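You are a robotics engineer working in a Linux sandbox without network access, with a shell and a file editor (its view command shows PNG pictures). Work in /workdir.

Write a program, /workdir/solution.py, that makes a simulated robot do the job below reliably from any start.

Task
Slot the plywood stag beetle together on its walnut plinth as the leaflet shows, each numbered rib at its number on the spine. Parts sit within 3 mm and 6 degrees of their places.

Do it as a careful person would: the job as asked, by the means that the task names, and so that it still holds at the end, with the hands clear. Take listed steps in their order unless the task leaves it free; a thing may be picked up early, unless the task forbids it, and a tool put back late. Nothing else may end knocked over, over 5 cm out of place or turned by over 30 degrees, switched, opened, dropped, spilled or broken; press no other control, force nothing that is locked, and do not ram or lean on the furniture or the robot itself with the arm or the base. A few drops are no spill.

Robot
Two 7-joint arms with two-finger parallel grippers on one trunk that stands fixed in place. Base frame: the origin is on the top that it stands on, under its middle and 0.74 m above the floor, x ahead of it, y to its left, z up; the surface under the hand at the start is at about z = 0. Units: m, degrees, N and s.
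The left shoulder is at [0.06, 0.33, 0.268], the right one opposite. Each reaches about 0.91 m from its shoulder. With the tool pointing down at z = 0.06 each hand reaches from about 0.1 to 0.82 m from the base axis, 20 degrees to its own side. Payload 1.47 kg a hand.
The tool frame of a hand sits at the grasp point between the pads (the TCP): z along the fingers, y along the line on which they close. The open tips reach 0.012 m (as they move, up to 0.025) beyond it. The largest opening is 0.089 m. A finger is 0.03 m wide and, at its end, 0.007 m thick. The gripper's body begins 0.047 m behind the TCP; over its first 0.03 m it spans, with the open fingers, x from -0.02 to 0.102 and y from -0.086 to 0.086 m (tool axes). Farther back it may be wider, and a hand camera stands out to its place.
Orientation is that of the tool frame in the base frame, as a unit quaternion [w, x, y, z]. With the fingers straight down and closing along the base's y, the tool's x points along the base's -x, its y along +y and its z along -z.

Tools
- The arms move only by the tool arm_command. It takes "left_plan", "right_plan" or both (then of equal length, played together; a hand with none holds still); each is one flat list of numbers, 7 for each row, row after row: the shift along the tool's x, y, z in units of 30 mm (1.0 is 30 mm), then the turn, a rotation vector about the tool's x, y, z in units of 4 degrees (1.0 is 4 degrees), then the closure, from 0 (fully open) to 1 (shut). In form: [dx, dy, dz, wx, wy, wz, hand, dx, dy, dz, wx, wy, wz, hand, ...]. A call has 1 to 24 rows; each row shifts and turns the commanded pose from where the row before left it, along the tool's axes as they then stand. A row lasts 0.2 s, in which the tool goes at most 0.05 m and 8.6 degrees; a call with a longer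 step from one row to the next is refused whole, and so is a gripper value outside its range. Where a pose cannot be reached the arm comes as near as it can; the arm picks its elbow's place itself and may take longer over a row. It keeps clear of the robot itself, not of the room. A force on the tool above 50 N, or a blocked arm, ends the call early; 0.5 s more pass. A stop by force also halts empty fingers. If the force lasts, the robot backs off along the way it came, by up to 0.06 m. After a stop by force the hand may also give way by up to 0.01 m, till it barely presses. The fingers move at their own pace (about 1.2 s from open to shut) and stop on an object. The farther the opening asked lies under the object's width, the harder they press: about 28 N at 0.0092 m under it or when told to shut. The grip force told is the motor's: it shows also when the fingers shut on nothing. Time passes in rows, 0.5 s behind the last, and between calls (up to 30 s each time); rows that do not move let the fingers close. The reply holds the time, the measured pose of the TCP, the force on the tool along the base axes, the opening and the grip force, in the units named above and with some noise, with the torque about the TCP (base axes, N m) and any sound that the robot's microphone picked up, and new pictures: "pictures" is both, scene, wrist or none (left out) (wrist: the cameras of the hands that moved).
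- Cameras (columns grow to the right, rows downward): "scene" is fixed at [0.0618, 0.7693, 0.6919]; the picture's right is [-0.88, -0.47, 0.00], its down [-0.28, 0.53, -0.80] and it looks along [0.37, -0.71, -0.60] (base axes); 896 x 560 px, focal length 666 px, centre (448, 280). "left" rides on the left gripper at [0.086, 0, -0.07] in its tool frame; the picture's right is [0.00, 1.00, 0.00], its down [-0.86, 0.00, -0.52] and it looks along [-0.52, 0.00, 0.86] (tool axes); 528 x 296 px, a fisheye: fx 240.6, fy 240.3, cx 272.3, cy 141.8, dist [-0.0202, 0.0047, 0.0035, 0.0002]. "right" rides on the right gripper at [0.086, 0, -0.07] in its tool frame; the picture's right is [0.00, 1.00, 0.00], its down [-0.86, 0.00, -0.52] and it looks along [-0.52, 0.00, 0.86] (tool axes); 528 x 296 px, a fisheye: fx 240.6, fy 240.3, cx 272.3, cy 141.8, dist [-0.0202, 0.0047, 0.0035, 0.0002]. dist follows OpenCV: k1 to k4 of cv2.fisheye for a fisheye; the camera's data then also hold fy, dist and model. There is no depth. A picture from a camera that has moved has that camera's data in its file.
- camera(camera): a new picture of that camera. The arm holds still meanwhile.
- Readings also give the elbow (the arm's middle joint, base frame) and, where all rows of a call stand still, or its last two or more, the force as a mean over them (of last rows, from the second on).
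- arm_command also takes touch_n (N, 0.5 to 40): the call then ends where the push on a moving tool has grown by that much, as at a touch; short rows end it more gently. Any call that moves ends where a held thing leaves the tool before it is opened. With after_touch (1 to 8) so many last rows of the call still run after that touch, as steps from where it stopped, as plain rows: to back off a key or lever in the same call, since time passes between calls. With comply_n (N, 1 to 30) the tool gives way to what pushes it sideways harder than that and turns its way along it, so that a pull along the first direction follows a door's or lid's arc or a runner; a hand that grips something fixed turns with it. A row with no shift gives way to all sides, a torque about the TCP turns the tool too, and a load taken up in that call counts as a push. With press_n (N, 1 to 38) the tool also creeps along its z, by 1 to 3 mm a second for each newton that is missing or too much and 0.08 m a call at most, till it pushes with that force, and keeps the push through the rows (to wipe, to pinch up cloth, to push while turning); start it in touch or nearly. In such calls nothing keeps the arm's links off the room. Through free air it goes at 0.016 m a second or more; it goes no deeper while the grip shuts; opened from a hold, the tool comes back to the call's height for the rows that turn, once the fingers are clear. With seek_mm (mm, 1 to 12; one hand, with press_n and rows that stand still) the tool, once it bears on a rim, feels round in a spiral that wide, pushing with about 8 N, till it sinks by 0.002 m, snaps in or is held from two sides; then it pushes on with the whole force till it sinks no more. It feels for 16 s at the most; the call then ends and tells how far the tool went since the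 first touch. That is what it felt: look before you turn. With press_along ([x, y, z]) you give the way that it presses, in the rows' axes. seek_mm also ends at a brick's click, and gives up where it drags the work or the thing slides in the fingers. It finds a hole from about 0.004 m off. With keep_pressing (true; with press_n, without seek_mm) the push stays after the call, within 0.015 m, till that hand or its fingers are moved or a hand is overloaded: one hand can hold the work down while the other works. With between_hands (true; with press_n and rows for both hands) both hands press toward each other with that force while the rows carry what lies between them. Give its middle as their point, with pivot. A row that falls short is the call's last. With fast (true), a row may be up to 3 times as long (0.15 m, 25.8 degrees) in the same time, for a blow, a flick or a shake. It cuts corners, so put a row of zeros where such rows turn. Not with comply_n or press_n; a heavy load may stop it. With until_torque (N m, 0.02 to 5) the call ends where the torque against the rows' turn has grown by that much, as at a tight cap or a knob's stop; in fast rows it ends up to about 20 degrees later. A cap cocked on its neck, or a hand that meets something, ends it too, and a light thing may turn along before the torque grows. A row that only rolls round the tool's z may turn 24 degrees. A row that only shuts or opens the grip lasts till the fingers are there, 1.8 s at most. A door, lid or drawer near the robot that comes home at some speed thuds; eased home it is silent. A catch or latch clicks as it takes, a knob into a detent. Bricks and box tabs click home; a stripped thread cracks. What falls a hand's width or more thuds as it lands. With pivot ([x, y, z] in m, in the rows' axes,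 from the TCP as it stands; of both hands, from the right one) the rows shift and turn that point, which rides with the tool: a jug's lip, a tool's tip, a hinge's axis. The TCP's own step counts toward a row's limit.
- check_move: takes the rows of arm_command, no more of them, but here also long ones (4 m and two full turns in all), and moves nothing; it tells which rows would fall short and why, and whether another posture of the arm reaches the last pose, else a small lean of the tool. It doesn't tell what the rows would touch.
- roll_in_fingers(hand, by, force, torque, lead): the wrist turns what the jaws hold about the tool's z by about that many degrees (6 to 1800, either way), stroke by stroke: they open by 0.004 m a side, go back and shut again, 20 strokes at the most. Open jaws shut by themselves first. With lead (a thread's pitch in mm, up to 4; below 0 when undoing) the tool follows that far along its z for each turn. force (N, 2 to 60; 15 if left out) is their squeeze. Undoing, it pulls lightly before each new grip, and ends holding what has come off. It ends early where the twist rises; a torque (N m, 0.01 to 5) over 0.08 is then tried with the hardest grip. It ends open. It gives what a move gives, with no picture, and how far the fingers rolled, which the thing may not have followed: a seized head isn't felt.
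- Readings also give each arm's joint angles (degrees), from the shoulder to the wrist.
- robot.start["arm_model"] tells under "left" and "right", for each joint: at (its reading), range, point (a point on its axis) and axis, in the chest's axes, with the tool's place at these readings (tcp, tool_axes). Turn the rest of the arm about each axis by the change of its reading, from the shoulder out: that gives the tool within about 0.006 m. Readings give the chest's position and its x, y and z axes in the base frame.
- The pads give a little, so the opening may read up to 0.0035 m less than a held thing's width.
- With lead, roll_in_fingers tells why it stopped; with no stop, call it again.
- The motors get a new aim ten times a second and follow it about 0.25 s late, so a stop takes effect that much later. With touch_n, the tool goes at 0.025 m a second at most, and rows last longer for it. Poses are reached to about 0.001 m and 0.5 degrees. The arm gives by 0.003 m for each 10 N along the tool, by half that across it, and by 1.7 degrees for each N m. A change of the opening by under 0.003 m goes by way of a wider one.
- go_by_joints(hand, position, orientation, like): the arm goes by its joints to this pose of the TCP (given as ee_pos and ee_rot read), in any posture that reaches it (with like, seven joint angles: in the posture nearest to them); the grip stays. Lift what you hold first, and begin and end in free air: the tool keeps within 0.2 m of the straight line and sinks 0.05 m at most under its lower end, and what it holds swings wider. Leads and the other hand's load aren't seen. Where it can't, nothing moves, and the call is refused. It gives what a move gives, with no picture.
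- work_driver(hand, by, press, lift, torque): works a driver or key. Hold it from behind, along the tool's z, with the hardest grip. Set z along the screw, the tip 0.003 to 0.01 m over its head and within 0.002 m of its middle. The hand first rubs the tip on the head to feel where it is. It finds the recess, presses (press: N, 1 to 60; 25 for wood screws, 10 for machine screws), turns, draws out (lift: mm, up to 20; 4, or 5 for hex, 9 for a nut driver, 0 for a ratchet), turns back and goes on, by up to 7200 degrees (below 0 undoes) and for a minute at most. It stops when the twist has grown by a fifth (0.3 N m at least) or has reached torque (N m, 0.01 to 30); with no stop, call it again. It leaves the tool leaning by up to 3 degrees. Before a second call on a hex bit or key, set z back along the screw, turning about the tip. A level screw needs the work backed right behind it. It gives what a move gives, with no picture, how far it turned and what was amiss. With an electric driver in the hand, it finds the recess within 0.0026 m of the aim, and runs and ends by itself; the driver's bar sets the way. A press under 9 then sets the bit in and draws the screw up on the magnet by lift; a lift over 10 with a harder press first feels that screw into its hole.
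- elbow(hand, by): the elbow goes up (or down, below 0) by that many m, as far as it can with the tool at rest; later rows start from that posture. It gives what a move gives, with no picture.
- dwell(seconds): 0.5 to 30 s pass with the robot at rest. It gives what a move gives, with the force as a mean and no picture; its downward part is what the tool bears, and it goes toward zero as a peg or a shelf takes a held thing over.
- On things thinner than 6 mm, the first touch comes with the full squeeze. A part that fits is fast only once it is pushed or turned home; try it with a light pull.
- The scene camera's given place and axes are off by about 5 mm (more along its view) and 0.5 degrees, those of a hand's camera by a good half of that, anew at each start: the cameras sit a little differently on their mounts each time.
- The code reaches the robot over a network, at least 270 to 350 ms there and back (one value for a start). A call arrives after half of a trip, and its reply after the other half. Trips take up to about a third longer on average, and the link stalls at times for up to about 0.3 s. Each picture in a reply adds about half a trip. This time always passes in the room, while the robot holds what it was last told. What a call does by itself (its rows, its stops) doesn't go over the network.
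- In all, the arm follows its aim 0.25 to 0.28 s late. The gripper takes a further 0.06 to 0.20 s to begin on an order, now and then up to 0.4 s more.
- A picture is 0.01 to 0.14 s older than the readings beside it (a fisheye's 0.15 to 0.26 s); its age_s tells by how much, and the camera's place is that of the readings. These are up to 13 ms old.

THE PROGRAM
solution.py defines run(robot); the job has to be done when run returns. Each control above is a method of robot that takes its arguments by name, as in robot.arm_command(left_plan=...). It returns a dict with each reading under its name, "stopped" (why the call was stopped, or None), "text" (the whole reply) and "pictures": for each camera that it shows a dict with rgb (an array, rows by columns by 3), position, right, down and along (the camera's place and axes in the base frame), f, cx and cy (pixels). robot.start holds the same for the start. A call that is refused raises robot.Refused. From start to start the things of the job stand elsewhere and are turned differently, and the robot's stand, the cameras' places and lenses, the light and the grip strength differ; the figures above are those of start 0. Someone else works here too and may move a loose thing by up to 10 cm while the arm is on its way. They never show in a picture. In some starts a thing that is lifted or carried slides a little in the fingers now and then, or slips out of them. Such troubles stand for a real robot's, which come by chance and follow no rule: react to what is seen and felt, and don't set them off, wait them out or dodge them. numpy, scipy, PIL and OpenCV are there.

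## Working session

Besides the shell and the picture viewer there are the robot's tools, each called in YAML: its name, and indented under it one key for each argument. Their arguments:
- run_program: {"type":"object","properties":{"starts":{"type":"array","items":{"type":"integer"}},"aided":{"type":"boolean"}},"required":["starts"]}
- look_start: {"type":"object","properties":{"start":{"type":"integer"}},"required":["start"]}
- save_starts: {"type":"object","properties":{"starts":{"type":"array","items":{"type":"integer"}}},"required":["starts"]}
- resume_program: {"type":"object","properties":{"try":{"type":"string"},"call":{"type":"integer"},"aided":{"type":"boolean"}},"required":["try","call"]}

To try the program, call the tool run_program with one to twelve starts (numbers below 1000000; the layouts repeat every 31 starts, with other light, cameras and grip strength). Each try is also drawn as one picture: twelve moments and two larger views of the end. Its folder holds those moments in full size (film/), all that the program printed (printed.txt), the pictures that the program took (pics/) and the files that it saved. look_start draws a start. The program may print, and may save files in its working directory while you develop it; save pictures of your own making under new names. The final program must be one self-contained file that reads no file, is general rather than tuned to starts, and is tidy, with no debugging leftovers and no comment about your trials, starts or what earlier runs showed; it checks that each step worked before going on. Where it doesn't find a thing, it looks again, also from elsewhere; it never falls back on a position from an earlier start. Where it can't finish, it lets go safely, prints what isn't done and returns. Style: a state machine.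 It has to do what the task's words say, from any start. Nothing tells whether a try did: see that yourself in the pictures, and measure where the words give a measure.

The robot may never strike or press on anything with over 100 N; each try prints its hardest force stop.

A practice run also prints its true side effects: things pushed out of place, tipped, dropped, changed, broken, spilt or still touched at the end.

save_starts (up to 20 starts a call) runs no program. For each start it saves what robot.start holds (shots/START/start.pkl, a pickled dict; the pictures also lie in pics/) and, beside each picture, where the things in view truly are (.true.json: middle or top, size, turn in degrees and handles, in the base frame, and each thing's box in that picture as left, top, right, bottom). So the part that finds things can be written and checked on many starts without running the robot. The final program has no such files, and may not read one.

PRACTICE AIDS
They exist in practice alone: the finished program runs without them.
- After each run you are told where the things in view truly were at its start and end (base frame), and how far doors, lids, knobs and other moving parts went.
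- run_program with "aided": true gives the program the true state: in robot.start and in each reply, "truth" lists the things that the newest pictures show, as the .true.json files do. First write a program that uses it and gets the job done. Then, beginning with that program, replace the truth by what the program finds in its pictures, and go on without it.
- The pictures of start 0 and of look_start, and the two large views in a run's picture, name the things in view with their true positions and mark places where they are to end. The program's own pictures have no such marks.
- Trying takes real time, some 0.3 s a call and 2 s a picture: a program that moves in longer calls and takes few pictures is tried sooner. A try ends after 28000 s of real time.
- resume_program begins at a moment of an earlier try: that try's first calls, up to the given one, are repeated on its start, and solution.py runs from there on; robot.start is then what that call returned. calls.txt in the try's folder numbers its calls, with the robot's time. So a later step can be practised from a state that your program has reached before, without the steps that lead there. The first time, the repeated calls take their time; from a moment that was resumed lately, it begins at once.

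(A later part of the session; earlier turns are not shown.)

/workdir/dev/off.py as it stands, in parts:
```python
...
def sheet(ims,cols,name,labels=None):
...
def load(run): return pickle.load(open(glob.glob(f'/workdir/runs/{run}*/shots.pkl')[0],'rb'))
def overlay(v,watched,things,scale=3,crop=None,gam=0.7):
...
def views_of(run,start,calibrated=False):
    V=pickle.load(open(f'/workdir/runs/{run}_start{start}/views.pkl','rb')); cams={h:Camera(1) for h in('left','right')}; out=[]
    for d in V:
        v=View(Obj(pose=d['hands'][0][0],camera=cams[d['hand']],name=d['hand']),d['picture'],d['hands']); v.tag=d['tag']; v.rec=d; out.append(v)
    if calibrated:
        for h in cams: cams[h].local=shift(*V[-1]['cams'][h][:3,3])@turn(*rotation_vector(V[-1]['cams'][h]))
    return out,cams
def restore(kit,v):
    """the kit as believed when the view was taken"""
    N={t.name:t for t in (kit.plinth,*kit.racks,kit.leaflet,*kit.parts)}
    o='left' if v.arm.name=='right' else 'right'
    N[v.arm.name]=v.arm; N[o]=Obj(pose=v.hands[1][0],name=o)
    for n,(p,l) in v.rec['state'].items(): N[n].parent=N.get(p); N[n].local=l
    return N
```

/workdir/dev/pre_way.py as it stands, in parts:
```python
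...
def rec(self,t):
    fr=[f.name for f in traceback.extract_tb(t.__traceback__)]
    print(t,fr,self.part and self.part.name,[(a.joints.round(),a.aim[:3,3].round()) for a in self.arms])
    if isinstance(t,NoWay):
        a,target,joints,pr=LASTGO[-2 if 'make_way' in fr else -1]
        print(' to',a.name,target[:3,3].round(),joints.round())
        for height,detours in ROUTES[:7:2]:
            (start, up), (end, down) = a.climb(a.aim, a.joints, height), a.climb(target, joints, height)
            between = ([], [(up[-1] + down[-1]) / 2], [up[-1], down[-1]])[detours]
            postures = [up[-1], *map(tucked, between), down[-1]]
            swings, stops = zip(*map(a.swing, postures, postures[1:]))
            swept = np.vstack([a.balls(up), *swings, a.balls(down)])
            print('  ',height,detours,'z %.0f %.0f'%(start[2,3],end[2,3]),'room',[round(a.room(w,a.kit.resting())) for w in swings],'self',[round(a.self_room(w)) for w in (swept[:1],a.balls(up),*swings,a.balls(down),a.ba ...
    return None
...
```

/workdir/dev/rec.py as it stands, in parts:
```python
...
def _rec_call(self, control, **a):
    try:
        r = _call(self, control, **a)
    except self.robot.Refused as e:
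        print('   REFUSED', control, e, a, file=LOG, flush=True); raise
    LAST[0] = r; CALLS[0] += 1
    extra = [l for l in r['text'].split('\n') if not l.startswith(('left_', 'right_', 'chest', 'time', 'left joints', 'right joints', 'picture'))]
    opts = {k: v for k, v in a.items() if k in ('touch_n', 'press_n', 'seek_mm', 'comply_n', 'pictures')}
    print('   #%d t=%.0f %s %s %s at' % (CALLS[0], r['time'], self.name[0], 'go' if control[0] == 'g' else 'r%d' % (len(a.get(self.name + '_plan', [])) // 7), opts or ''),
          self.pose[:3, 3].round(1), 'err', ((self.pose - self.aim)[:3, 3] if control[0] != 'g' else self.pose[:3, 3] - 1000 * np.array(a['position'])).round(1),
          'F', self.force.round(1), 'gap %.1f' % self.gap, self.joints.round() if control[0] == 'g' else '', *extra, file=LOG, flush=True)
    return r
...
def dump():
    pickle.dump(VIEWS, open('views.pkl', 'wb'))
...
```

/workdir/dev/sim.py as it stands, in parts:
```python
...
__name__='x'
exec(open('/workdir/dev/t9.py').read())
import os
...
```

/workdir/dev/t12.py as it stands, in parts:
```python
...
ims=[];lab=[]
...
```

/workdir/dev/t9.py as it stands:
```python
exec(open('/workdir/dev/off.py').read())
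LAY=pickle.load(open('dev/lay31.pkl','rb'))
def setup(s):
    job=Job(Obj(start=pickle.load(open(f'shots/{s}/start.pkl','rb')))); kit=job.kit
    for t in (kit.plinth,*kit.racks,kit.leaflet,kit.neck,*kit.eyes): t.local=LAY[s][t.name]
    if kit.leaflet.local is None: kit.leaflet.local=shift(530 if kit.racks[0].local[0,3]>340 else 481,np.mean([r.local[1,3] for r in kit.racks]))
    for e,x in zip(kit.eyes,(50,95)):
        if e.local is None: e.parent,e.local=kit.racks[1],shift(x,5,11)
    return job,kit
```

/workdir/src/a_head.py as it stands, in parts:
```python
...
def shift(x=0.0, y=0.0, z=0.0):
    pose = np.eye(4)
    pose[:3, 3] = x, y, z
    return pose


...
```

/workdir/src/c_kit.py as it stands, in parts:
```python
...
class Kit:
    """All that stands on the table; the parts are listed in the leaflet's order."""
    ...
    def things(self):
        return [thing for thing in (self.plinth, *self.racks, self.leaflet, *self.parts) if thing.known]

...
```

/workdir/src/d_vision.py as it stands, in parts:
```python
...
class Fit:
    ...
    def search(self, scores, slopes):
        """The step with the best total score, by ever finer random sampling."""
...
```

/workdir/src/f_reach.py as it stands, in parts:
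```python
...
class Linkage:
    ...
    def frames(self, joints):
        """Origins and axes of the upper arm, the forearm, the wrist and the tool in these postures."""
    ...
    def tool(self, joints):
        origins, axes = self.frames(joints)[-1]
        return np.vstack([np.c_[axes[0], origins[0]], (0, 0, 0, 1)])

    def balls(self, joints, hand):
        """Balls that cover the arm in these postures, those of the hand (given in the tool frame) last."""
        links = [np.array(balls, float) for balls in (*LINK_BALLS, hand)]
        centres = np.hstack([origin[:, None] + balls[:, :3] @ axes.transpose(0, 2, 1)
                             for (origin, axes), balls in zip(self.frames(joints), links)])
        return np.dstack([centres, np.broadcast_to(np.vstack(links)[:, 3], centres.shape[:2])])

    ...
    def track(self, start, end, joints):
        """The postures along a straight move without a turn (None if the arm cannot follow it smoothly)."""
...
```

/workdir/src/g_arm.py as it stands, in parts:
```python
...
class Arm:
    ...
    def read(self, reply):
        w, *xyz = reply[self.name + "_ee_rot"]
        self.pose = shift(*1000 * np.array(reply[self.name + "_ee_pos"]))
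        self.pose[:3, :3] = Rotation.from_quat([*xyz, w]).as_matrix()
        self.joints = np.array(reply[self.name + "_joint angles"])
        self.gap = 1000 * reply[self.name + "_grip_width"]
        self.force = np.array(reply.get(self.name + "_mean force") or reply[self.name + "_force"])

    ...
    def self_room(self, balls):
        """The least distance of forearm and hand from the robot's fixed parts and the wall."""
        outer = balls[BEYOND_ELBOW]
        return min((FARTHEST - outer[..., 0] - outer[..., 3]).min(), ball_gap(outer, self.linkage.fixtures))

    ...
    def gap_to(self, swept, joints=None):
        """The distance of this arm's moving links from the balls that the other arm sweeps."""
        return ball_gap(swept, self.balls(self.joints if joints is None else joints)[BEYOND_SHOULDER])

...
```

View /workdir/runs/019_start9/film.png

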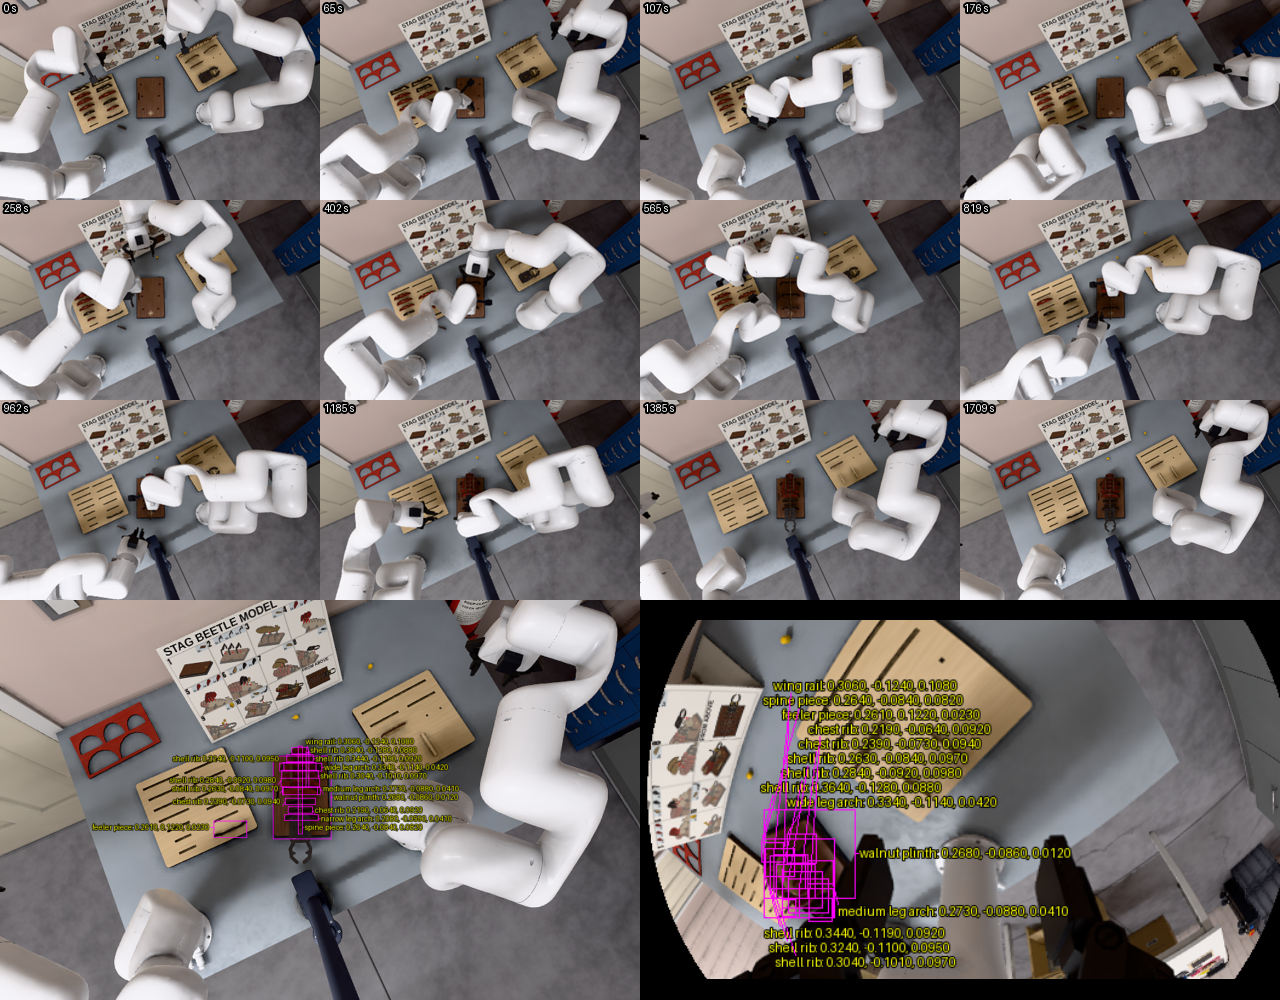

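```bash
cd /workdir && cat > dev/t20.py <<'EOF'
"""refused swings: python dev/t20.py RUN"""
exec(open('/workdir/dev/t9.py').read())
import re
job,kit=setup(1); A={'l':job.arms[0],'r':job.arms[1]}
rows=[]
for f in sorted(glob.glob(f'runs/{sys.argv[1]}_start*/log.txt')):
    s=int(re.search(r'start(\d+)',f)[1]); q={}; P={}; seen=set(); n=0
    for l in open(f):
        m=re.match(r'\s+#(\d+) t=\d+ (\w) (\w+) .*?at \[(.*?)\].*gap ([\d.]+) (\[.*?\])?',l)
        if l.startswith('=='): st=l[3:-1]
        if m:
            h=m[2]; P[h]=np.fromstring(m[4],sep=' '); A[h].gap=float(m[5]); n=0
            if m[6]: q[h]=np.fromstring(m[6][1:-1],sep=' ')
        elif 'REFUSED' in l:
            a=eval(l[l.index('{'):]); h=a['hand'][0]; o='r' if h=='l' else 'l'; like=np.array(a['like']); n+=1
            key=(tuple(q.get(h,[])),tuple(like.round(-1)))
            if n>1 or key in seen or len(q)<2: continue
            seen.add(key)
            def now(h):
                T=A[h].linkage.tool(q[h]); t=A[h].linkage.track(T,shift(*(P[h]-T[:3,3]))@T,q[h]); return q[h] if t is None else t[-1]
            sw=A[h].balls(np.linspace(now(h),like,30)); 
            print(s,st,h,P[h].round(),now(h).round(),'->',(1000*np.array(a['position'])).round(),like.round(),'self %.0f %.0f %.0f'%(A[h].self_room(sw[:1]),A[h].self_room(sw),A[h].self_room(sw[-1:])),'other %.0f'%A[o].gap_to(sw,now(o)))
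EOF
python dev/t20.py 019 | tr -s ' ' | sed 's/\. / /g; s/\.\]/]/g' | head -50
```

```text
10 align spine l [258 528 330] [-44 -39 -1 134 -1 85 1] -> [195 307 234] [-50 -59 -0 163 27 108 42] self 189 8 8 other 72
10 align spine l [330 624 274] [-48 -16 1 126 -0 69 21] -> [195 307 234] [-50 -59 -0 163 27 108 42] self 220 8 8 other 72
10 carry neck l [198 394 191] [ 1 -26 -1 152 165 -62 129] -> [457 98 300] [ 37 -28 -1 150 82 7 64] self 27 27 131 other 360
10 carry neck l [442 380 303] [ 19 -30 -1 145 123 -33 94] -> [474 90 388] [ 37 -31 -1 144 82 7 62] self 151 151 158 other 355
10 carry neck l [319 317 282] [ 19 -15 -1 125 165 -70 94] -> [509 -10 445] [ 45 -15 0 125 82 0 47] self 140 110 152 other 306
10 carry neck l [318 317 291] [ 19 -15 -1 124 165 -72 93] -> [578 105 453] [ 32 -15 -0 124 82 -1 70] self 141 75 83 other 375
10 carry neck l [319 318 282] [ 19 -15 -1 125 165 -70 94] -> [466 14 390] [ 46 -23 -1 137 82 3 47] self 139 139 185 other 310
10 carry neck l [318 317 290] [ 19 -15 -1 124 165 -71 93] -> [452 -23 478] [ 46 -24 -1 129 82 11 46] self 140 128 210 other 309
10 carry neck l [318 317 281] [ 19 -15 -1 125 165 -70 95] -> [509 -11 445] [ 45 -15 0 125 82 0 47] self 139 111 153 other 306
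10 carry neck l [318 316 290] [ 19 -15 -1 124 165 -71 94] -> [577 104 453] [ 32 -15 -0 124 82 -1 70] self 141 76 83 other 374
10 carry neck l [319 315 282] [ 19 -15 -1 125 165 -70 93] -> [508 -12 445] [ 45 -15 0 125 82 0 46] self 140 111 154 other 305
10 carry neck l [319 315 282] [ 19 -15 -1 125 165 -70 93] -> [465 13 390] [ 46 -23 -1 137 82 3 47] self 140 140 185 other 310
10 carry neck l [318 315 289] [ 19 -15 -1 124 165 -71 93] -> [451 -24 478] [ 46 -24 -1 129 82 11 46] self 141 129 210 other 308
10 carry neck l [318 316 290] [ 19 -15 -1 124 165 -71 93] -> [577 103 453] [ 32 -15 -0 124 82 -1 70] self 141 76 84 other 373
10 carry neck l [319 315 282] [ 19 -15 -0 125 165 -70 92] -> [507 -13 445] [ 45 -15 0 125 82 0 46] self 140 112 154 other 304
10 carry neck l [319 315 282] [ 19 -15 -0 125 165 -70 92] -> [464 13 390] [ 46 -23 -1 137 82 3 46] self 140 140 185 other 310
10 carry neck l [318 315 290] [ 19 -15 -1 124 165 -71 92] -> [451 -25 478] [ 46 -24 -1 129 82 11 46] self 141 129 210 other 308
10 carry neck l [318 315 289] [ 19 -15 -1 124 165 -71 92] -> [577 103 453] [ 32 -15 -0 124 82 -1 69] self 141 76 84 other 373
10 carry neck l [318 315 282] [ 18 -15 0 125 165 -70 93] -> [508 -12 445] [ 45 -15 0 125 82 0 46] self 139 111 153 other 305
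10 carry neck l [318 315 290] [ 18 -15 0 124 165 -71 93] -> [577 103 453] [ 32 -15 -0 124 83 -1 69] self 141 76 84 other 373
10 carry neck l [318 315 282] [ 18 -15 0 125 165 -70 93] -> [464 13 391] [ 46 -23 -1 137 82 3 46] self 139 139 185 other 309
10 carry neck l [318 315 290] [ 18 -15 0 124 165 -71 93] -> [451 -24 478] [ 46 -24 -1 129 82 11 46] self 141 129 210 other 308
10 hand_over neck l [515 231 398] [ 31 -28 1 141 93 -21 122] -> [321 32 280] [ 47 -40 0 158 18 27 153] self 149 98 98 other 327
10 hand_over neck l [515 231 398] [ 31 -28 1 141 93 -21 122] -> [359 32 280] [ 24 -11 2 126 40 73 71] self 149 131 207 other 366
10 hand_over neck l [515 231 398] [ 31 -28 1 141 93 -21 122] -> [340 37 280] [ 33 -29 0 145 42 50 99] self 149 145 153 other 366
10 hand_over neck l [515 231 398] [ 31 -28 1 141 93 -21 122] -> [311 27 276] [ 56 -41 1 160 -57 29 -151] self 149 90 90 other 244
10 hand_over neck l [515 231 398] [ 31 -28 1 141 93 -21 122] -> [349 38 276] [ 31 -32 1 152 62 43 38] self 149 124 124 other 366
10 hand_over neck l [515 231 398] [ 31 -28 1 141 93 -21 122] -> [340 25 294] [ 43 -19 -1 128 10 63 129] self 149 139 213 other 317
10 hand_over neck l [515 231 398] [ 31 -28 1 141 93 -21 122] -> [340 42 262] [ 22 -28 0 155 78 57 62] self 149 112 112 other 366
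10 finish neck l [515 231 398] [ 31 -28 1 141 93 -21 122] -> [272 542 330] [-45 -35 -0 131 -0 84 -0] self 149 106 204 other 282
12 carry rib 4 l [462 94 317] [ 16 -29 10 149 -82 8 128] -> [254 227 190] [ 1 -23 12 145 -164 -54 110] self 138 75 75 other 343
12 carry rib 4 l [562 74 445] [ 18 -15 1 125 -83 -1 119] -> [290 210 282] [ 13 -15 0 125 -165 -70 110] self 101 101 143 other 382
12 carry rib 4 l [579 110 445] [ 14 -15 1 125 -82 -1 117] -> [292 215 282] [ 12 -15 0 125 -165 -70 113] self 84 84 143 other 382
12 carry rib 4 l [584 123 445] [ 13 -15 1 125 -82 -0 113] -> [290 210 282] [ 13 -15 0 125 -165 -70 110] self 79 79 143 other 381
12 carry rib 4 l [584 123 445] [ 13 -15 1 125 -82 -0 113] -> [254 227 190] [ 1 -23 12 145 -164 -54 110] self 79 75 75 other 363
12 align right wing rail l [258 528 330] [-44 -39 -1 134 -0 85 -0] -> [208 335 264] [-62 -60 -0 159 30 110 48] self 189 20 20 other 77
12 align right wing rail l [297 651 273] [-52 -15 -1 125 -1 70 26] -> [208 335 264] [-62 -60 -0 159 30 110 48] self 221 20 20 other 77
13 carry neck r [ 193 -449 322] [-85 -78 -2 156 29 98 -80] -> [ 258 -109 190] [ 57 -26 1 147 -13 67 128] self 67 67 144 other 139
2 carry title plate l [ 362 -104 190] [ 57 10 2 112 -12 54 72] -> [412 -77 344] [ 32 -14 8 133 -88 -0 111] self 162 162 199 other 229
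2 carry title plate l [422 -87 426] [ 32 -17 9 128 -85 -0 107] -> [199 222 240] [ 8 -41 13 148 -166 -64 151] self 214 37 37 other 260
2 carry title plate l [422 -87 426] [ 32 -17 9 128 -85 -0 107] -> [199 222 190] [ 9 -39 14 155 -165 -55 149] self 214 22 22 other 262
2 carry title plate l [496 -26 445] [ 30 -15 1 125 -82 -1 129] -> [264 171 282] [ 23 -15 0 125 -165 -70 149] self 162 140 140 other 304
2 carry title plate l [531 19 445] [ 23 -15 2 125 -82 -1 140] -> [272 181 282] [ 20 -15 0 125 -165 -70 151] self 132 132 140 other 334
2 carry title plate l [531 19 445] [ 23 -15 2 125 -82 -1 140] -> [199 222 190] [ 9 -39 14 155 -165 -55 149] self 132 22 22 other 323
2 carry title plate l [538 32 444] [ 22 -15 2 125 -83 0 145] -> [264 171 282] [ 23 -15 0 125 -165 -70 149] self 122 122 140 other 325
2 carry title plate l [550 50 445] [ 22 -15 -0 125 -83 0 148] -> [272 181 282] [ 20 -15 0 125 -165 -70 151] self 109 109 140 other 343
2 carry title plate l [550 50 445] [ 22 -15 -0 125 -83 0 148] -> [199 222 190] [ 9 -39 14 155 -165 -55 149] self 109 22 22 other 333
2 carry title plate l [554 58 445] [ 18 -15 2 125 -83 -2 151] -> [272 181 282] [ 20 -15 0 125 -165 -70 151] self 104 104 140 other 346
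2 carry title plate l [554 58 445] [ 18 -15 2 125 -83 -2 151] -> [199 222 190] [ 9 -39 14 155 -165 -55 149] self 104 22 22 other 336
2 carry title plate l [550 53 445] [ 19 -15 2 125 -82 -0 149] -> [264 171 282] [ 23 -15 0 125 -165 -70 149] self 108 108 140 other 330
```

```bash
cd /workdir && grep -E " go |REFUSED" runs/018_start0/log.txt | tr -s ' ' | sed 's/err.*gap/gap/' | cut -c1-150; cat > /tmp/q.py <<'EOF'
exec(open('/workdir/dev/t9.py').read())
import re
job,kit=setup(1); A={'l':job.arms[0],'r':job.arms[1]}
D=[]
for f in sorted(glob.glob(f'runs/01[89]_start*/log.txt')):
    s=int(re.search(r'start(\d+)',f)[1]); q={}; P={}; G={}; st=''
    def now(h):
        T=A[h].linkage.tool(q[h]); t=A[h].linkage.track(T,shift(*(P[h]-T[:3,3]))@T,q[h]); return q[h] if t is None else t[-1]
    for l in open(f):
        m=re.match(r'\s+#(\d+) t=(\d+) (\w) (\w+) .*?at \[(.*?)\].*gap ([\d.]+) (\[.*?\])?',l)
        if l.startswith('=='): st=l[3:-1]
        if m:
            h=m[3]
            if m[7]:
                e=np.fromstring(m[7][1:-1],sep=' ')
                if h in q: D.append((s,st,h,now(h),e,float(m[6]),1,int(m[2])-t))
                q[h]=e
            P[h]=np.fromstring(m[5],sep=' '); G[h]=float(m[6]); t=int(m[2])
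        elif 'REFUSED' in l:
            a=eval(l[l.index('{'):]); h=a['hand'][0]; D.append((s,st,h,now(h),np.array(a['like']),G[h],0,0))
pickle.dump(D,open('/tmp/D.pkl','wb'))
seen=set()
for s,st,h,a,b,g,ok,dt in D:
    o,R=A[h].linkage.frames(np.linspace(a,b,30))[-1]
    stray=np.linalg.norm(o-np.linspace(o[0],o[-1],30),axis=1).max(); sink=min(o[0,2],o[-1,2])-o[:,2].min(); tilt=np.degrees(np.arccos(-R[:,2,2]))
    key=(ok,g<8,tuple((a[4:6]/25).round()),tuple((b[4:6]/25).round()))
    if (min(a[5],b[5])<10 or not ok) and key not in seen:
        seen.add(key); print(ok,s,st.split(' ')[0],h,'g%.0f'%g,a[4:].round(),b[4:].round(),'stray %.0f sink %.0f tilt %.0f %.0f %.0f'%(stray,sink,tilt[0],tilt.max(),tilt[-1]),dt)
EOF
python /tmp/q.py | tr -s ' ' | sed 's/\. / /g; s/\.\]/]/g' | sort | head -90
```

```text
 #1 t=2 l go at [327.8 498.6 275.9] gap 88.9 [-20. -33. -11. 138. -4. 74. -69.]
 #2 t=5 l go at [ 14.1 585.8 199.5] gap 88.9 [-100. -42. -0. 157. -0. 65. 0.]
 #4 t=9 l go at [ 1. 779.3 241.6] gap 84.0 [-70. -25. -28. 151. 86. 13. -85.]
 #5 t=12 l go at [ 20.2 556.2 99.7] gap 84.0 [ -39. -8. -56. 146. 169. -40. -166.]
 #16 t=36 l go at [ 20.2 556.6 99.9] gap 84.0 [-44. -8. -52. 146. 171. -39. 101.]
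 #25 t=54 l go at [ 20.1 556.7 99.7] gap 19.6 [-42. -8. -54. 146. 170. -39. 23.]
 #31 t=66 l go at [ 12.7 735.2 185.1] gap 19.6 [-58. -30. -36. 161. 75. 1. 22.]
 #32 t=68 l go at [ 19.8 556. 100. ] gap 19.6 [-98. -40. -2. 174. -2. 46. 1.]
0 10 align l g13 [-1 85 1] [ 27 108 42] stray 16 sink 0 tilt 0 42 42 0
0 10 carry l g6 [123 -33 94] [62 19 70] stray 75 sink 0 tilt 51 66 60 0
0 10 carry l g6 [123 -33 94] [82 7 62] stray 50 sink 0 tilt 51 66 66 0
0 10 carry l g6 [165 -62 129] [82 7 64] stray 158 sink 2 tilt 14 57 57 0
0 10 carry l g6 [165 -70 94] [82 0 47] stray 142 sink 0 tilt 14 70 70 0
0 10 hand_over l g6 [ 93 -21 122] [ -57 29 -151] stray 132 sink 0 tilt 67 71 49 0
0 10 hand_over l g6 [ 93 -21 122] [ 0 70 138] stray 158 sink 0 tilt 67 69 0 0
0 10 hand_over l g6 [ 93 -21 122] [ 18 27 153] stray 80 sink 0 tilt 67 69 38 0
0 10 hand_over l g6 [ 93 -21 122] [40 73 71] stray 112 sink 0 tilt 67 67 37 0
0 10 hand_over l g6 [ 93 -21 122] [42 50 99] stray 82 sink 0 tilt 67 68 38 0
0 10 hand_over l g6 [ 93 -21 122] [78 57 62] stray 54 sink 0 tilt 67 67 63 0
0 12 carry l g6 [-82 8 128] [-164 -54 110] stray 81 sink 0 tilt 60 60 9 0
0 12 carry l g6 [-82 8 128] [-165 -63 112] stray 92 sink 2 tilt 60 61 9 0
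0 13 carry r g6 [ 29 98 -80] [-13 67 128] stray 95 sink 0 tilt 31 31 15 0
0 2 carry l g76 [ 0 70 60] [-82 0 105] stray 118 sink 0 tilt 1 70 70 0
0 2 carry l g76 [ 84 3 -56] [ 0 70 -56] stray 103 sink 0 tilt 61 61 0 0
0 2 carry l g76 [ 84 3 -56] [166 -57 13] stray 102 sink 0 tilt 61 61 0 0
0 2 carry l g76 [ 84 3 -56] [169 -65 10] stray 110 sink 3 tilt 61 62 0 0
0 2 carry l g76 [-12 54 72] [-88 -0 111] stray 81 sink 0 tilt 10 61 61 0
0 2 carry l g76 [-85 -0 107] [ 0 70 109] stray 111 sink 0 tilt 69 69 0 0
0 2 carry l g76 [-85 -0 107] [-165 -55 149] stray 64 sink 0 tilt 69 69 10 0
0 2 carry l g76 [-85 -0 107] [-166 -64 151] stray 70 sink 0 tilt 69 69 10 0
0 2 carry l g76 [88 -1 79] [ 0 70 84] stray 114 sink 0 tilt 58 59 0 0
0 2 carry l g76 [88 -1 79] [166 -57 13] stray 63 sink 2 tilt 58 58 0 0
0 2 carry l g76 [88 -1 79] [169 -65 10] stray 69 sink 6 tilt 58 59 0 0
1 0 align l g13 [ 22 122 38] [ -50 4 -127] stray 159 sink 0 tilt 42 42 42 5
1 0 finish l g13 [ -50 5 -127] [-26 44 -63] stray 121 sink 0 tilt 42 42 28 30
1 0 l g20 [170 -39 23] [75 1 22] stray 77 sink 4 tilt 0 47 47 3
1 0 l g20 [72 2 25] [-2 46 1] stray 70 sink 0 tilt 47 47 0 2
1 0 l g84 [ 171 -40 -168] [171 -39 101] stray 0 sink 0 tilt 1 1 1 6
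1 0 l g84 [ 86 13 -85] [ 169 -40 -166] stray 80 sink 2 tilt 56 56 1 3
1 10 approach l g20 [83 11 61] [162 -42 138] stray 121 sink 0 tilt 46 46 14 3
1 10 carry l g6 [123 -33 94] [165 -70 94] stray 27 sink 4 tilt 51 51 14 4
1 10 carry l g6 [165 -71 126] [123 -33 94] stray 48 sink 2 tilt 14 51 51 2
1 10 carry l g6 [165 -72 93] [165 -70 94] stray 0 sink 0 tilt 14 14 14 1
1 10 hand_over l g6 [165 -70 93] [ 92 -21 123] stray 79 sink 0 tilt 14 67 67 5
1 12 carry l g6 [ -4 71 148] [-82 8 128] stray 81 sink 0 tilt 11 60 60 3
1 12 carry l g6 [-82 8 128] [ 0 70 127] stray 92 sink 0 tilt 60 60 0 4
1 2 align r g89 [-32 44 -58] [ -62 3 -118] stray 91 sink 0 tilt 32 41 41 2
1 2 carry l g76 [ -0 70 108] [-82 -0 129] stray 101 sink 0 tilt 0 70 70 2
1 2 carry l g76 [ 0 57 153] [83 -0 84] stray 85 sink 0 tilt 0 58 58 3
1 2 carry l g76 [-11 62 71] [-87 -1 109] stray 93 sink 0 tilt 10 69 69 3
1 2 carry l g76 [-83 -1 150] [ 7 38 -34] stray 132 sink 0 tilt 70 70 10 7
1 2 carry l g76 [-85 -0 107] [ -0 70 109] stray 111 sink 0 tilt 69 69 0 5
1 2 carry l g76 [88 -1 79] [ 0 50 153] stray 83 sink 0 tilt 58 58 1 5
1 2 finish l g76 [ 84 3 -56] [ 42 43 -28] stray 47 sink 0 tilt 61 61 47 3/tmp/q.py:25: RuntimeWarning: invalid value encountered in arccos
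  stray=np.linalg.norm(o-np.linspace(o[0],o[-1],30),axis=1).max(); sink=min(o[0,2],o[-1,2])-o[:,2].min(); tilt=np.degrees(np.arccos(-R[:,2,2]))
```

```bash
cd /workdir && cat > /tmp/q2.py <<'EOF'
exec(open('/workdir/dev/t9.py').read())
job,kit=setup(1); A={'l':job.arms[0],'r':job.arms[1]}
D=pickle.load(open('/tmp/D.pkl','rb')); F=[]
for s,st,h,a,b,g,ok,dt in D:
    Q=np.linspace(a,b,30); lk=A[h].linkage
    o,R=lk.frames(Q)[-1]
    up=R[:,2,:]; ang=lambda u,v:np.degrees(np.arccos(np.clip(u@v,-1,1)))
    sv=[]
    for q in Q:
        oo,RR=lk.frames(q+0.01*np.eye(8,7,-1))[-1]
        J=np.c_[(oo[1:]-oo[0])/1000,Rotation.from_matrix(RR[1:]@RR[0].T).as_rotvec()*0.3]/np.radians(0.01); sv.append(np.linalg.svd(J)[1][-1])
    F.append((ok,st.split(' ')[0] in('carry','hand_over') and (g<8 or abs(g-76)<1 or abs(g-54)<1),s,dt,min(sv)*100,sv[0]*100,sv[-1]*100,ang(up,up[0]).max(),ang(up[-1],up[0]),np.minimum(ang(up,up[0]),ang(up,up[-1])).max(),np.abs(a-b).max()))
F=np.array(F); np.set_printoptions(precision=0)
print('ok held start dt minsv sv0 sv1 maxtiltchange endchange fromboth dq')
U=lambda X: X[np.unique((X[:,4:]/(1,2,2,4,4,9,15)).round(),axis=0,return_index=True)[1]]
print(U(F[F[:,0]==0])[::3]); G=F[F[:,0]==1]; print(U(G[G[:,4]<3])); G=G[G[:,1]==1]; print(G[np.argsort(-G[:,9])[:5]]); print(G[np.argsort(-G[:,3]+G[:,-1]/50)[:8]])
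EOF
python /tmp/q2.py | tr -s ' ' | sed 's/\. / /g; s/\.\]/]/g' | paste - - ; grep -B1 -A1 -m3 REFUSED runs/019_start13/log.txt | cut -c1-420; python - <<'EOF'
import pickle
m=pickle.load(open('/workdir/shots/0/start.pkl','rb'))['arm_model']['left']
print([j['range'] for j in m['joints']] if 'joints' in m else m.keys())
EOF
```

```text
ok held start dt minsv sv0 sv1 maxtiltchange endchange fromboth dq	[[ 0 1 2 0 0 2 9 58 58 30 78]
 [ 0 1 2 0 0 2 12 50 50 26 96]	 [ 0 1 10 0 0 2 12 64 64 33 82]
 [ 0 1 2 0 0 2 12 66 66 37 83]	 [ 0 1 10 0 0 2 14 36 35 24 94]
 [ 0 1 2 0 0 2 14 50 50 27 98]	 [ 0 1 2 0 0 2 14 56 56 29 83]
 [ 0 1 2 0 0 2 14 59 59 30 82]	 [ 0 1 2 0 0 2 13 66 66 38 83]
 [ 0 1 10 0 0 14 3 57 57 40 83]	 [ 0 1 10 0 0 14 2 62 62 42 82]
 [ 0 1 10 0 1 2 9 130 64 101 273]	 [ 0 1 2 0 1 2 12 59 59 30 80]
 [ 0 1 10 0 1 2 14 56 56 30 84]	 [ 0 1 10 0 1 2 14 67 67 36 93]
 [ 0 0 10 0 1 2 15 87 67 62 122]	 [ 0 1 12 0 1 4 13 52 52 32 83]
 [ 0 1 12 0 1 4 14 46 46 26 83]	 [ 0 1 2 0 1 4 13 57 57 28 83]
 [ 0 1 10 0 1 6 9 62 62 36 63]	 [ 0 1 10 0 1 14 4 61 61 43 83]
 [ 0 1 2 0 2 2 14 58 58 31 88]	 [ 0 1 2 0 2 2 14 70 70 37 83]
 [ 0 1 2 0 2 14 2 70 70 35 83]	 [ 0 1 2 0 2 14 2 76 76 40 83]
 [ 0 1 2 0 4 14 4 67 67 35 82]	 [ 0 1 13 0 14 14 15 37 16 22 208]
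 [ 0 0 12 0 14 15 14 42 42 22 48]]	[[ 1 1 13 3 0 0 14 0 0 0 114]
 [ 1 0 13 4 0 11 0 43 43 25 143]	 [ 1 0 2 2 1 1 10 16 16 8 53]
 [ 1 0 0 3 1 5 2 47 47 25 95]	 [ 1 0 10 3 1 4 9 38 34 24 79]
 [ 1 1 2 3 1 13 1 49 49 27 93]	 [ 1 0 4 2 2 2 10 24 24 12 50]
 [ 1 1 2 7 2 2 10 70 66 41 184]	 [ 1 1 0 3 2 2 13 1 1 1 109]
 [ 1 1 2 5 2 2 14 59 59 31 74]	 [ 1 1 2 5 2 2 13 59 59 29 88]
 [ 1 1 12 4 2 2 15 61 61 40 78]	 [ 1 1 12 4 2 2 14 70 70 37 82]
 [ 1 1 2 5 2 2 14 69 69 38 85]	 [ 1 1 2 4 2 2 14 70 70 37 82]
 [ 1 1 12 4 2 2 14 70 70 37 83]	 [ 1 0 0 3 2 4 4 57 57 30 83]
 [ 1 0 2 2 2 10 2 16 16 8 55]	 [ 1 1 2 3 2 12 2 59 59 30 76]
 [ 1 1 2 3 2 13 2 58 58 29 83]	 [ 1 0 4 3 2 14 2 42 42 21 90]
 [ 1 1 10 5 2 14 2 55 55 27 73]	 [ 1 1 12 3 2 14 2 70 70 38 81]
 [ 1 1 12 3 2 14 2 70 70 37 83]	 [ 1 1 2 3 2 14 2 71 71 38 80]
 [ 1 1 12 3 2 14 2 70 70 39 83]	 [ 1 0 2 1 3 3 3 0 0 0 2]
 [ 1 0 2 3 3 3 10 14 14 7 50]	 [ 1 0 10 3 3 3 10 23 23 11 50]
 [ 1 0 0 2 3 3 11 47 47 29 74]	 [ 1 0 2 3 3 3 12 15 15 8 52]
 [ 1 0 12 3 3 3 14 42 42 21 87]	 [ 1 1 2 4 3 3 14 70 70 37 83]
 [ 1 0 2 3 3 10 3 16 16 8 57]	 [ 1 0 9 2 3 10 3 23 23 11 49]
 [ 1 1 2 4 3 11 3 61 61 43 84]	 [ 1 0 10 3 3 13 3 45 45 24 87]
 [ 1 0 0 3 3 14 3 0 0 0 104]	 [ 1 1 2 6 3 14 3 72 72 38 84]]
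[[ 1 1 2 4 3 11 3 61 61 43 84]	 [ 1 1 2 7 2 2 10 70 66 41 184]
 [ 1 1 12 4 2 2 15 61 61 40 78]	 [ 1 1 12 3 2 14 2 70 70 39 83]
 [ 1 1 2 4 2 2 14 71 71 39 86]]	[[ 1 1 13 17 14 14 14 31 31 19 104]
 [ 1 1 13 17 15 15 15 39 16 23 229]	 [ 1 1 2 8 2 2 14 70 70 37 82]
 [ 1 1 2 6 2 2 14 70 70 37 82]	 [ 1 1 2 6 3 14 3 72 72 38 84]
 [ 1 1 10 5 2 14 2 55 55 27 73]	 [ 1 1 2 5 2 2 14 59 59 31 74]
 [ 1 1 2 5 12 14 12 10 10 6 77]]	
== carry neck
   REFUSED go_by_joints it found no way there; nothing moved {'hand': 'right', 'position': [0.2580960736612333, -0.10854727044847666, 0.19], 'orientation': [0.07037363843845969, 0.8358478188400216, -0.5332320109873205, 0.10986171859082418], 'like': [56.50893635208885, -25.5673587533753, 0.6945147676750313, 147.31587018808372, -13.42027360712383, 66.96463555853205, 128.40109874270672]}
   REFUSED go_by_joints it found no way there; nothing moved {'hand': 'right', 'position': [0.2580960736612333, -0.10854727044847666, 0.24], 'orientation': [0.07037363843845969, 0.8358478188400216, -0.5332320109873205, 0.10986171859082418], 'like': [56.74440394026776, -28.40738287642975, 0.8774504333304277, 141.0851634834695, -12.547477086543434, 75.86946090629061, 126.54566706354139]}
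   #329 t=821 r go  at [ 447.3 -432.   273.2] err [ 1.5  0.6 -0.3] F [-0.4  0.2  0. ] gap 5.9 [-15. -15.   0. 125.  -0.  70.  24.]
dict_keys(['at', 'range', 'point', 'axis', 'slides', 'tcp', 'tool_axes'])
```

```bash
cd /workdir && cat dev/t12.py; cat > dev/v.py <<'EOF'
"""python dev/v.py RUN START:VIEW[:thing][:stateview] ... -> pics/v.png  (overlay, state as at the given later view)"""
exec(open('/workdir/dev/off.py').read())
import os
run=sys.argv[1]; ims=[]; labs=[]; C={}
for a in sys.argv[2:]:
    s,v,*r=a.split(':'); v=int(v)
    if s not in C: C[s]=views_of(run,s,True)[0]
    V=C[s]; kit=Kit(); w=V[int(r[1])] if len(r)>1 else V[v]; N=restore(kit,w)
    name=r[0] if r and r[0] else V[v].tag.split(' ',1)[1]
    if name=='-': ims.append(255*(V[v].image/255)**0.7)
    else: ims.append(overlay(V[v],[N[name]],kit.things(),int(os.environ.get('Z',3)),(528,296)))
    labs.append('%s v%d %s %s'%(s,v,V[v].arm.name,V[v].tag))
sheet(ims,int(os.environ.get('C',3)),'v',labs)
EOF
python dev/v.py 019 2:84 2:85 12:58 9:59 9:60 12:59 9:74 9:75 13:95 0:94 0:95 13:96; awk '/^== approach rib 1/,/^== verify rib 2/' runs/019_start9/log.txt | tr -s ' ' | grep -v touch_n | cut -c1-150 | head -70
```

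```text
exec(open('/workdir/dev/off.py').read())
run_,s=sys.argv[1],int(sys.argv[2])
V,cams=views_of(run_,s,True); kit=Kit()
ims=[];lab=[]
for tag in sys.argv[3:]:
    for k,v in enumerate(V):
        if v.tag==tag or tag==str(k):
            ims.append(255*(v.image/255)**0.7); lab.append('%d %s %s'%(k,v.arm.name,v.tag))
sheet(ims,3,'a',lab)
== approach rib 1
 #200 t=463 r r1 at [271.7 -86.9 164.6] err [ 0.6 -0.1 -0.9] F [-0.4 -0.1 -0.2] gap 20.0 
 #201 t=465 l go at [257.3 528.3 330. ] err [-0.7 0.3 0. ] F [ 0.6 0. -0.5] gap 12.9 [-44. -39. -1. 134. -0. 85. 1.]
 #202 t=468 r go at [295.8 227. 105.6] err [0.3 0.3 0.4] F [-0.4 -0.2 0. ] gap 20.0 [ 65. 33. 2. 92. -1. 55. -22.]
 #203 t=469 r r1 {'pictures': 'wrist'} at [295.1 227.1 104.9] err [-0.4 0.4 -0.3] F [-0.3 -0.1 0.1] gap 20.0 
 fit v58 0.86 | rack of the ribs [-0.3 -0.2 0. 0. 0. 0. ] | rack of the ribs 105/107
 fit v58 0.59 | rib 1 [-0. 0. 0. -0.1 0. 0. ] | rib 1 16/25
== grip rib 1
 #205 t=475 r r1 at [295.3 225.7 45.5] err [ 0.1 -1.2 0.3] F [ 0. -0. 0.2] gap 6.1 
 #206 t=478 r r8 at [295.5 227.2 106. ] err [0.3 0.3 0.8] F [0.1 0.3 0. ] gap 6.1 
== carry rib 1
 #207 t=479 r r3 at [297.1 227.9 192.2] err [1.9 1. 2.2] F [ 0.2 0.7 -0.6] gap 6.1 
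 #208 t=482 r go at [ 357.3 -148.1 190.1] err [-0. -0.2 0.1] F [ 0.9 -0.3 0.7] gap 6.1 [ 30. -21. 1. 144. 1. 57. -35.]
 #209 t=483 r r3 at [ 357.8 -146.1 155.2] err [0.5 1.8 1. ] F [0.8 0.3 0.9] gap 6.1 
== align rib 1
 #210 t=486 l go at [420.3 303.1 285.9] err [ 0.1 -0.9 0.3] F [-0.9 0.2 0.4] gap 12.9 [ 19. -31. -0. 140. -27. 65. -43.]
 #211 t=489 l go at [219.3 -61.5 242.1] err [ 0.6 0.8 -0.1] F [-0.2 -0.3 0.3] gap 12.9 [ 80. -23. 1. 147. -54. 44. -87.]
 #212 t=491 l r1 {'pictures': 'wrist'} at [218.7 -62.7 241.9] err [-0. -0.4 -0.3] F [0.2 0.2 0. ] gap 12.9 
 #213 t=492 r r1 {'pictures': 'wrist'} at [ 357.3 -146.3 154.8] err [-0. 1.6 0.6] F [-0. -0.2 -0. ] gap 6.1 
 fit v60 0.93 | plinth [-0.2 0.6 0. 0. 0. 0.2] | plinth 202/211
 fit v60 0.89 | spine [-0.1 -0. 0. -0.1 0.1 0. ] | spine 346/388
 fit v60 0.47 | rib 1 [-0.9 -0.1 -2.5 -0.1 1.6 -0.2] | rib 1 34/71
 settle v60 rib 1 2 0.49 -15 [ 364.7 -129.4 112.4] [-6. 10. 66.]
== carry rib 1
 #214 t=495 r r2 at [ 357.8 -147.4 190.1] err [0.5 0.5 0.1] F [-1. 0.7 -1. ] gap 6.1 
 #215 t=497 r go at [ 355.3 -153.3 189.3] err [-0.1 -0.2 -0.7] F [0.5 0.2 0.5] gap 6.1 [ 27. -29. 0. 153. 10. 48. -45.]
 #216 t=498 r r3 at [ 354.5 -152.4 153.7] err [-0.9 0.7 0.4] F [-0.4 1.1 -0.1] gap 6.1 
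== align rib 1
 #217 t=500 l go at [282.7 -62.2 216.4] err [ 0.7 -0.1 -0.5] F [ 0.7 1.3 -0.5] gap 12.9 [ 59. -19. 1. 152. -62. 16. -103.]
 #218 t=501 l r1 {'pictures': 'wrist'} at [282.2 -62.4 216.6] err [ 0.2 -0.3 -0.3] F [-0.3 0.1 0.4] gap 12.9 
 #219 t=502 r r1 {'pictures': 'wrist'} at [ 354.5 -152.4 153.8] err [-0.9 0.7 0.5] F [-0. -0.1 -0.1] gap 6.1 
 fit v62 0.91 | plinth [-0. 0. 0. 0. 0. 0.1] | plinth 190/204
 fit v62 0.90 | spine [-0.3 0. 0.2 0.1 0.1 0. ] | spine 470/519
 fit v62 0.51 | rib 1 [ 0.6 -0. 0.8 0. -1.9 -0.1] | rib 1 30/57
 settle v62 rib 1 2 0.53 -7 [ 366.1 -125.9 117.2] [ 5. -8. 66.]
== carry rib 1
 #220 t=506 l r3 at [280.6 -61.9 287.9] err [-1.4 0.2 -2.1] F [-0.4 0.2 0.2] gap 12.9 
 #221 t=508 l go at [443.4 325.7 307.6] err [-0.1 0.4 0.5] F [0.7 0.3 0.6] gap 12.9 [ 12. -33. -2. 141. -22. 56. -60.]
 #222 t=510 l go at [257.6 528.2 330.5] err [-0.4 0.2 0.5] F [ 0.6 0.7 -0.2] gap 12.9 [-44. -39. -1. 134. -0. 85. 1.]
 #223 t=512 r r2 at [ 356.8 -151.6 189.8] err [ 1.4 1.5 -0.2] F [ 0.8 0. -0.7] gap 6.1 
 #224 t=517 r go at [ 375.3 -108.3 189.9] err [ 0.2 -0.1 -0.1] F [ 0.5 -0.5 -0.7] gap 6.1 [ 33. -13. 2. 137. -1. 57. 149.]
 #225 t=518 r r3 at [ 374.4 -109.3 156.7] err [-0.7 -1.1 0.2] F [ 0.3 -0.4 -0.2] gap 6.1 
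== align rib 1
 #226 t=521 l go at [421.9 301.8 286.2] err [ 0.4 -0.3 -0.4] F [0.5 0.3 0.2] gap 12.9 [ 18. -31. 0. 140. -27. 64. -43.]
 #227 t=524 l go at [218.9 -64.7 242.8] err [0.8 0.6 0.2] F [-0.4 1.2 -0.5] gap 12.9 [ 78. -22. 3. 147. -53. 43. -87.]
 #228 t=526 l r1 {'pictures': 'wrist'} at [218.4 -65.7 242.3] err [ 0.3 -0.4 -0.3] F [-0.1 -0.1 -0.1] gap 12.9 
 #229 t=527 r r1 {'pictures': 'wrist'} at [ 374.5 -109.3 157. ] err [-0.6 -1.1 0.5] F [ 0.2 -0.3 0.1] gap 6.1 
 fit v64 0.94 | plinth [ 0.3 -0.1 0. 0. 0. -0.2] | plinth 197/200
 fit v64 0.89 | spine [ 0.2 -0.1 -0. 0.2 0.1 0.1] | spine 374/416
 fit v64 0.46 | rib 1 [ 0.9 -0.1 -0.8 0. -1.3 -0.1] | rib 1 36/76
 settle v64 rib 1 2 0.46 -20 [ 365.3 -130.9 114.4] [ -12. -8. -113.]
== carry rib 1
 #230 t=531 r r2 at [ 374.3 -107.2 189.2] err [-0.8 1. -0.8] F [-0.7 -0.1 -0.1] gap 6.1 
 #231 t=536 r go at [461.7 108.3 189.9] err [ 0.5 0.3 -0.1] F [-0.9 -0.9 -0.2] gap 6.1 [ 49. 33. 2. 76. -8. 79. -37.]
 #232 t=538 r r8 at [463.3 108. 75.4] err [ 2.1 -0. -2.3] F [0.1 0.2 0.5] gap 6.1 
== align rib 1
 #233 t=540 l go at [307.3 81.2 165.5] err [ 0.6 1. -0.2] F [0.5 1.2 0.2] gap 12.9 [ 65. -21. 1. 156. -55. 53. -61.]
 #234 t=541 l r1 {'pictures': 'wrist'} at [306.8 80.5 166.1] err [0.1 0.3 0.4] F [-0. -0.3 -0. ] gap 12.9 
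 #235 t=542 r r1 {'pictures': 'wrist'} at [463.1 108. 75.5] err [ 1.9 -0. -2.2] F [ 0.3 -0.1 0. ] gap 6.1 
 fit v66 0.84 | rack of the ribs [ 0.2 -0.4 0. 0. 0. 0. ] | rack of the ribs 151/174
 fit v66 0.67 | rib 1 [ 1.1 -0.1 0.8 0. 0.8 -0.1] | rib 1 40/58
== insert rib 1
 #236 t=545 r r6 at [461.1 105.6 63.5] err [ 0.4 -0.8 -1.1] F [ 0.3 -0.3 -0.1] gap 6.1 
 #239 t=551 r r2 at [460.9 107.4 58.3] err [-0.6 0.1 -0.4] F [ 0.5 -1.1 0.2] gap 6.1 
 #241 t=554 r r2 at [461.5 106.4 58.7] err [-0. -0.5 0. ] F [ 0. -0.6 0.4] gap 6.1 
 #243 t=557 r r2 at [461.4 107.2 58.5] err [-0.4 -0.5 -0.3] F [-0.5 0. 0.3] gap 6.1 
 #245 t=560 r r2 at [461.4 106.8 58.5] err [ 0.6 -0.3 -0.4] F [0.3 0.1 0.8] gap 6.1 
 #247 t=563 r r2 at [461.4 107.1 58. ] err [-0.8 0.3 -0.9] F [ 0.7 0.4 -0.5] gap 6.1 
 #249 t=567 r r2 at [461.4 107.1 60.3] err [ 0.1 -1. -0.1] F [ 1.3 -0.2 0.1] gap 6.1 
 #251 t=570 r r2 at [460.9 107.7 61.7] err [-0.1 1.3 0.9] F [ 0.8 -0.8 -1.1] gap 6.1 
```

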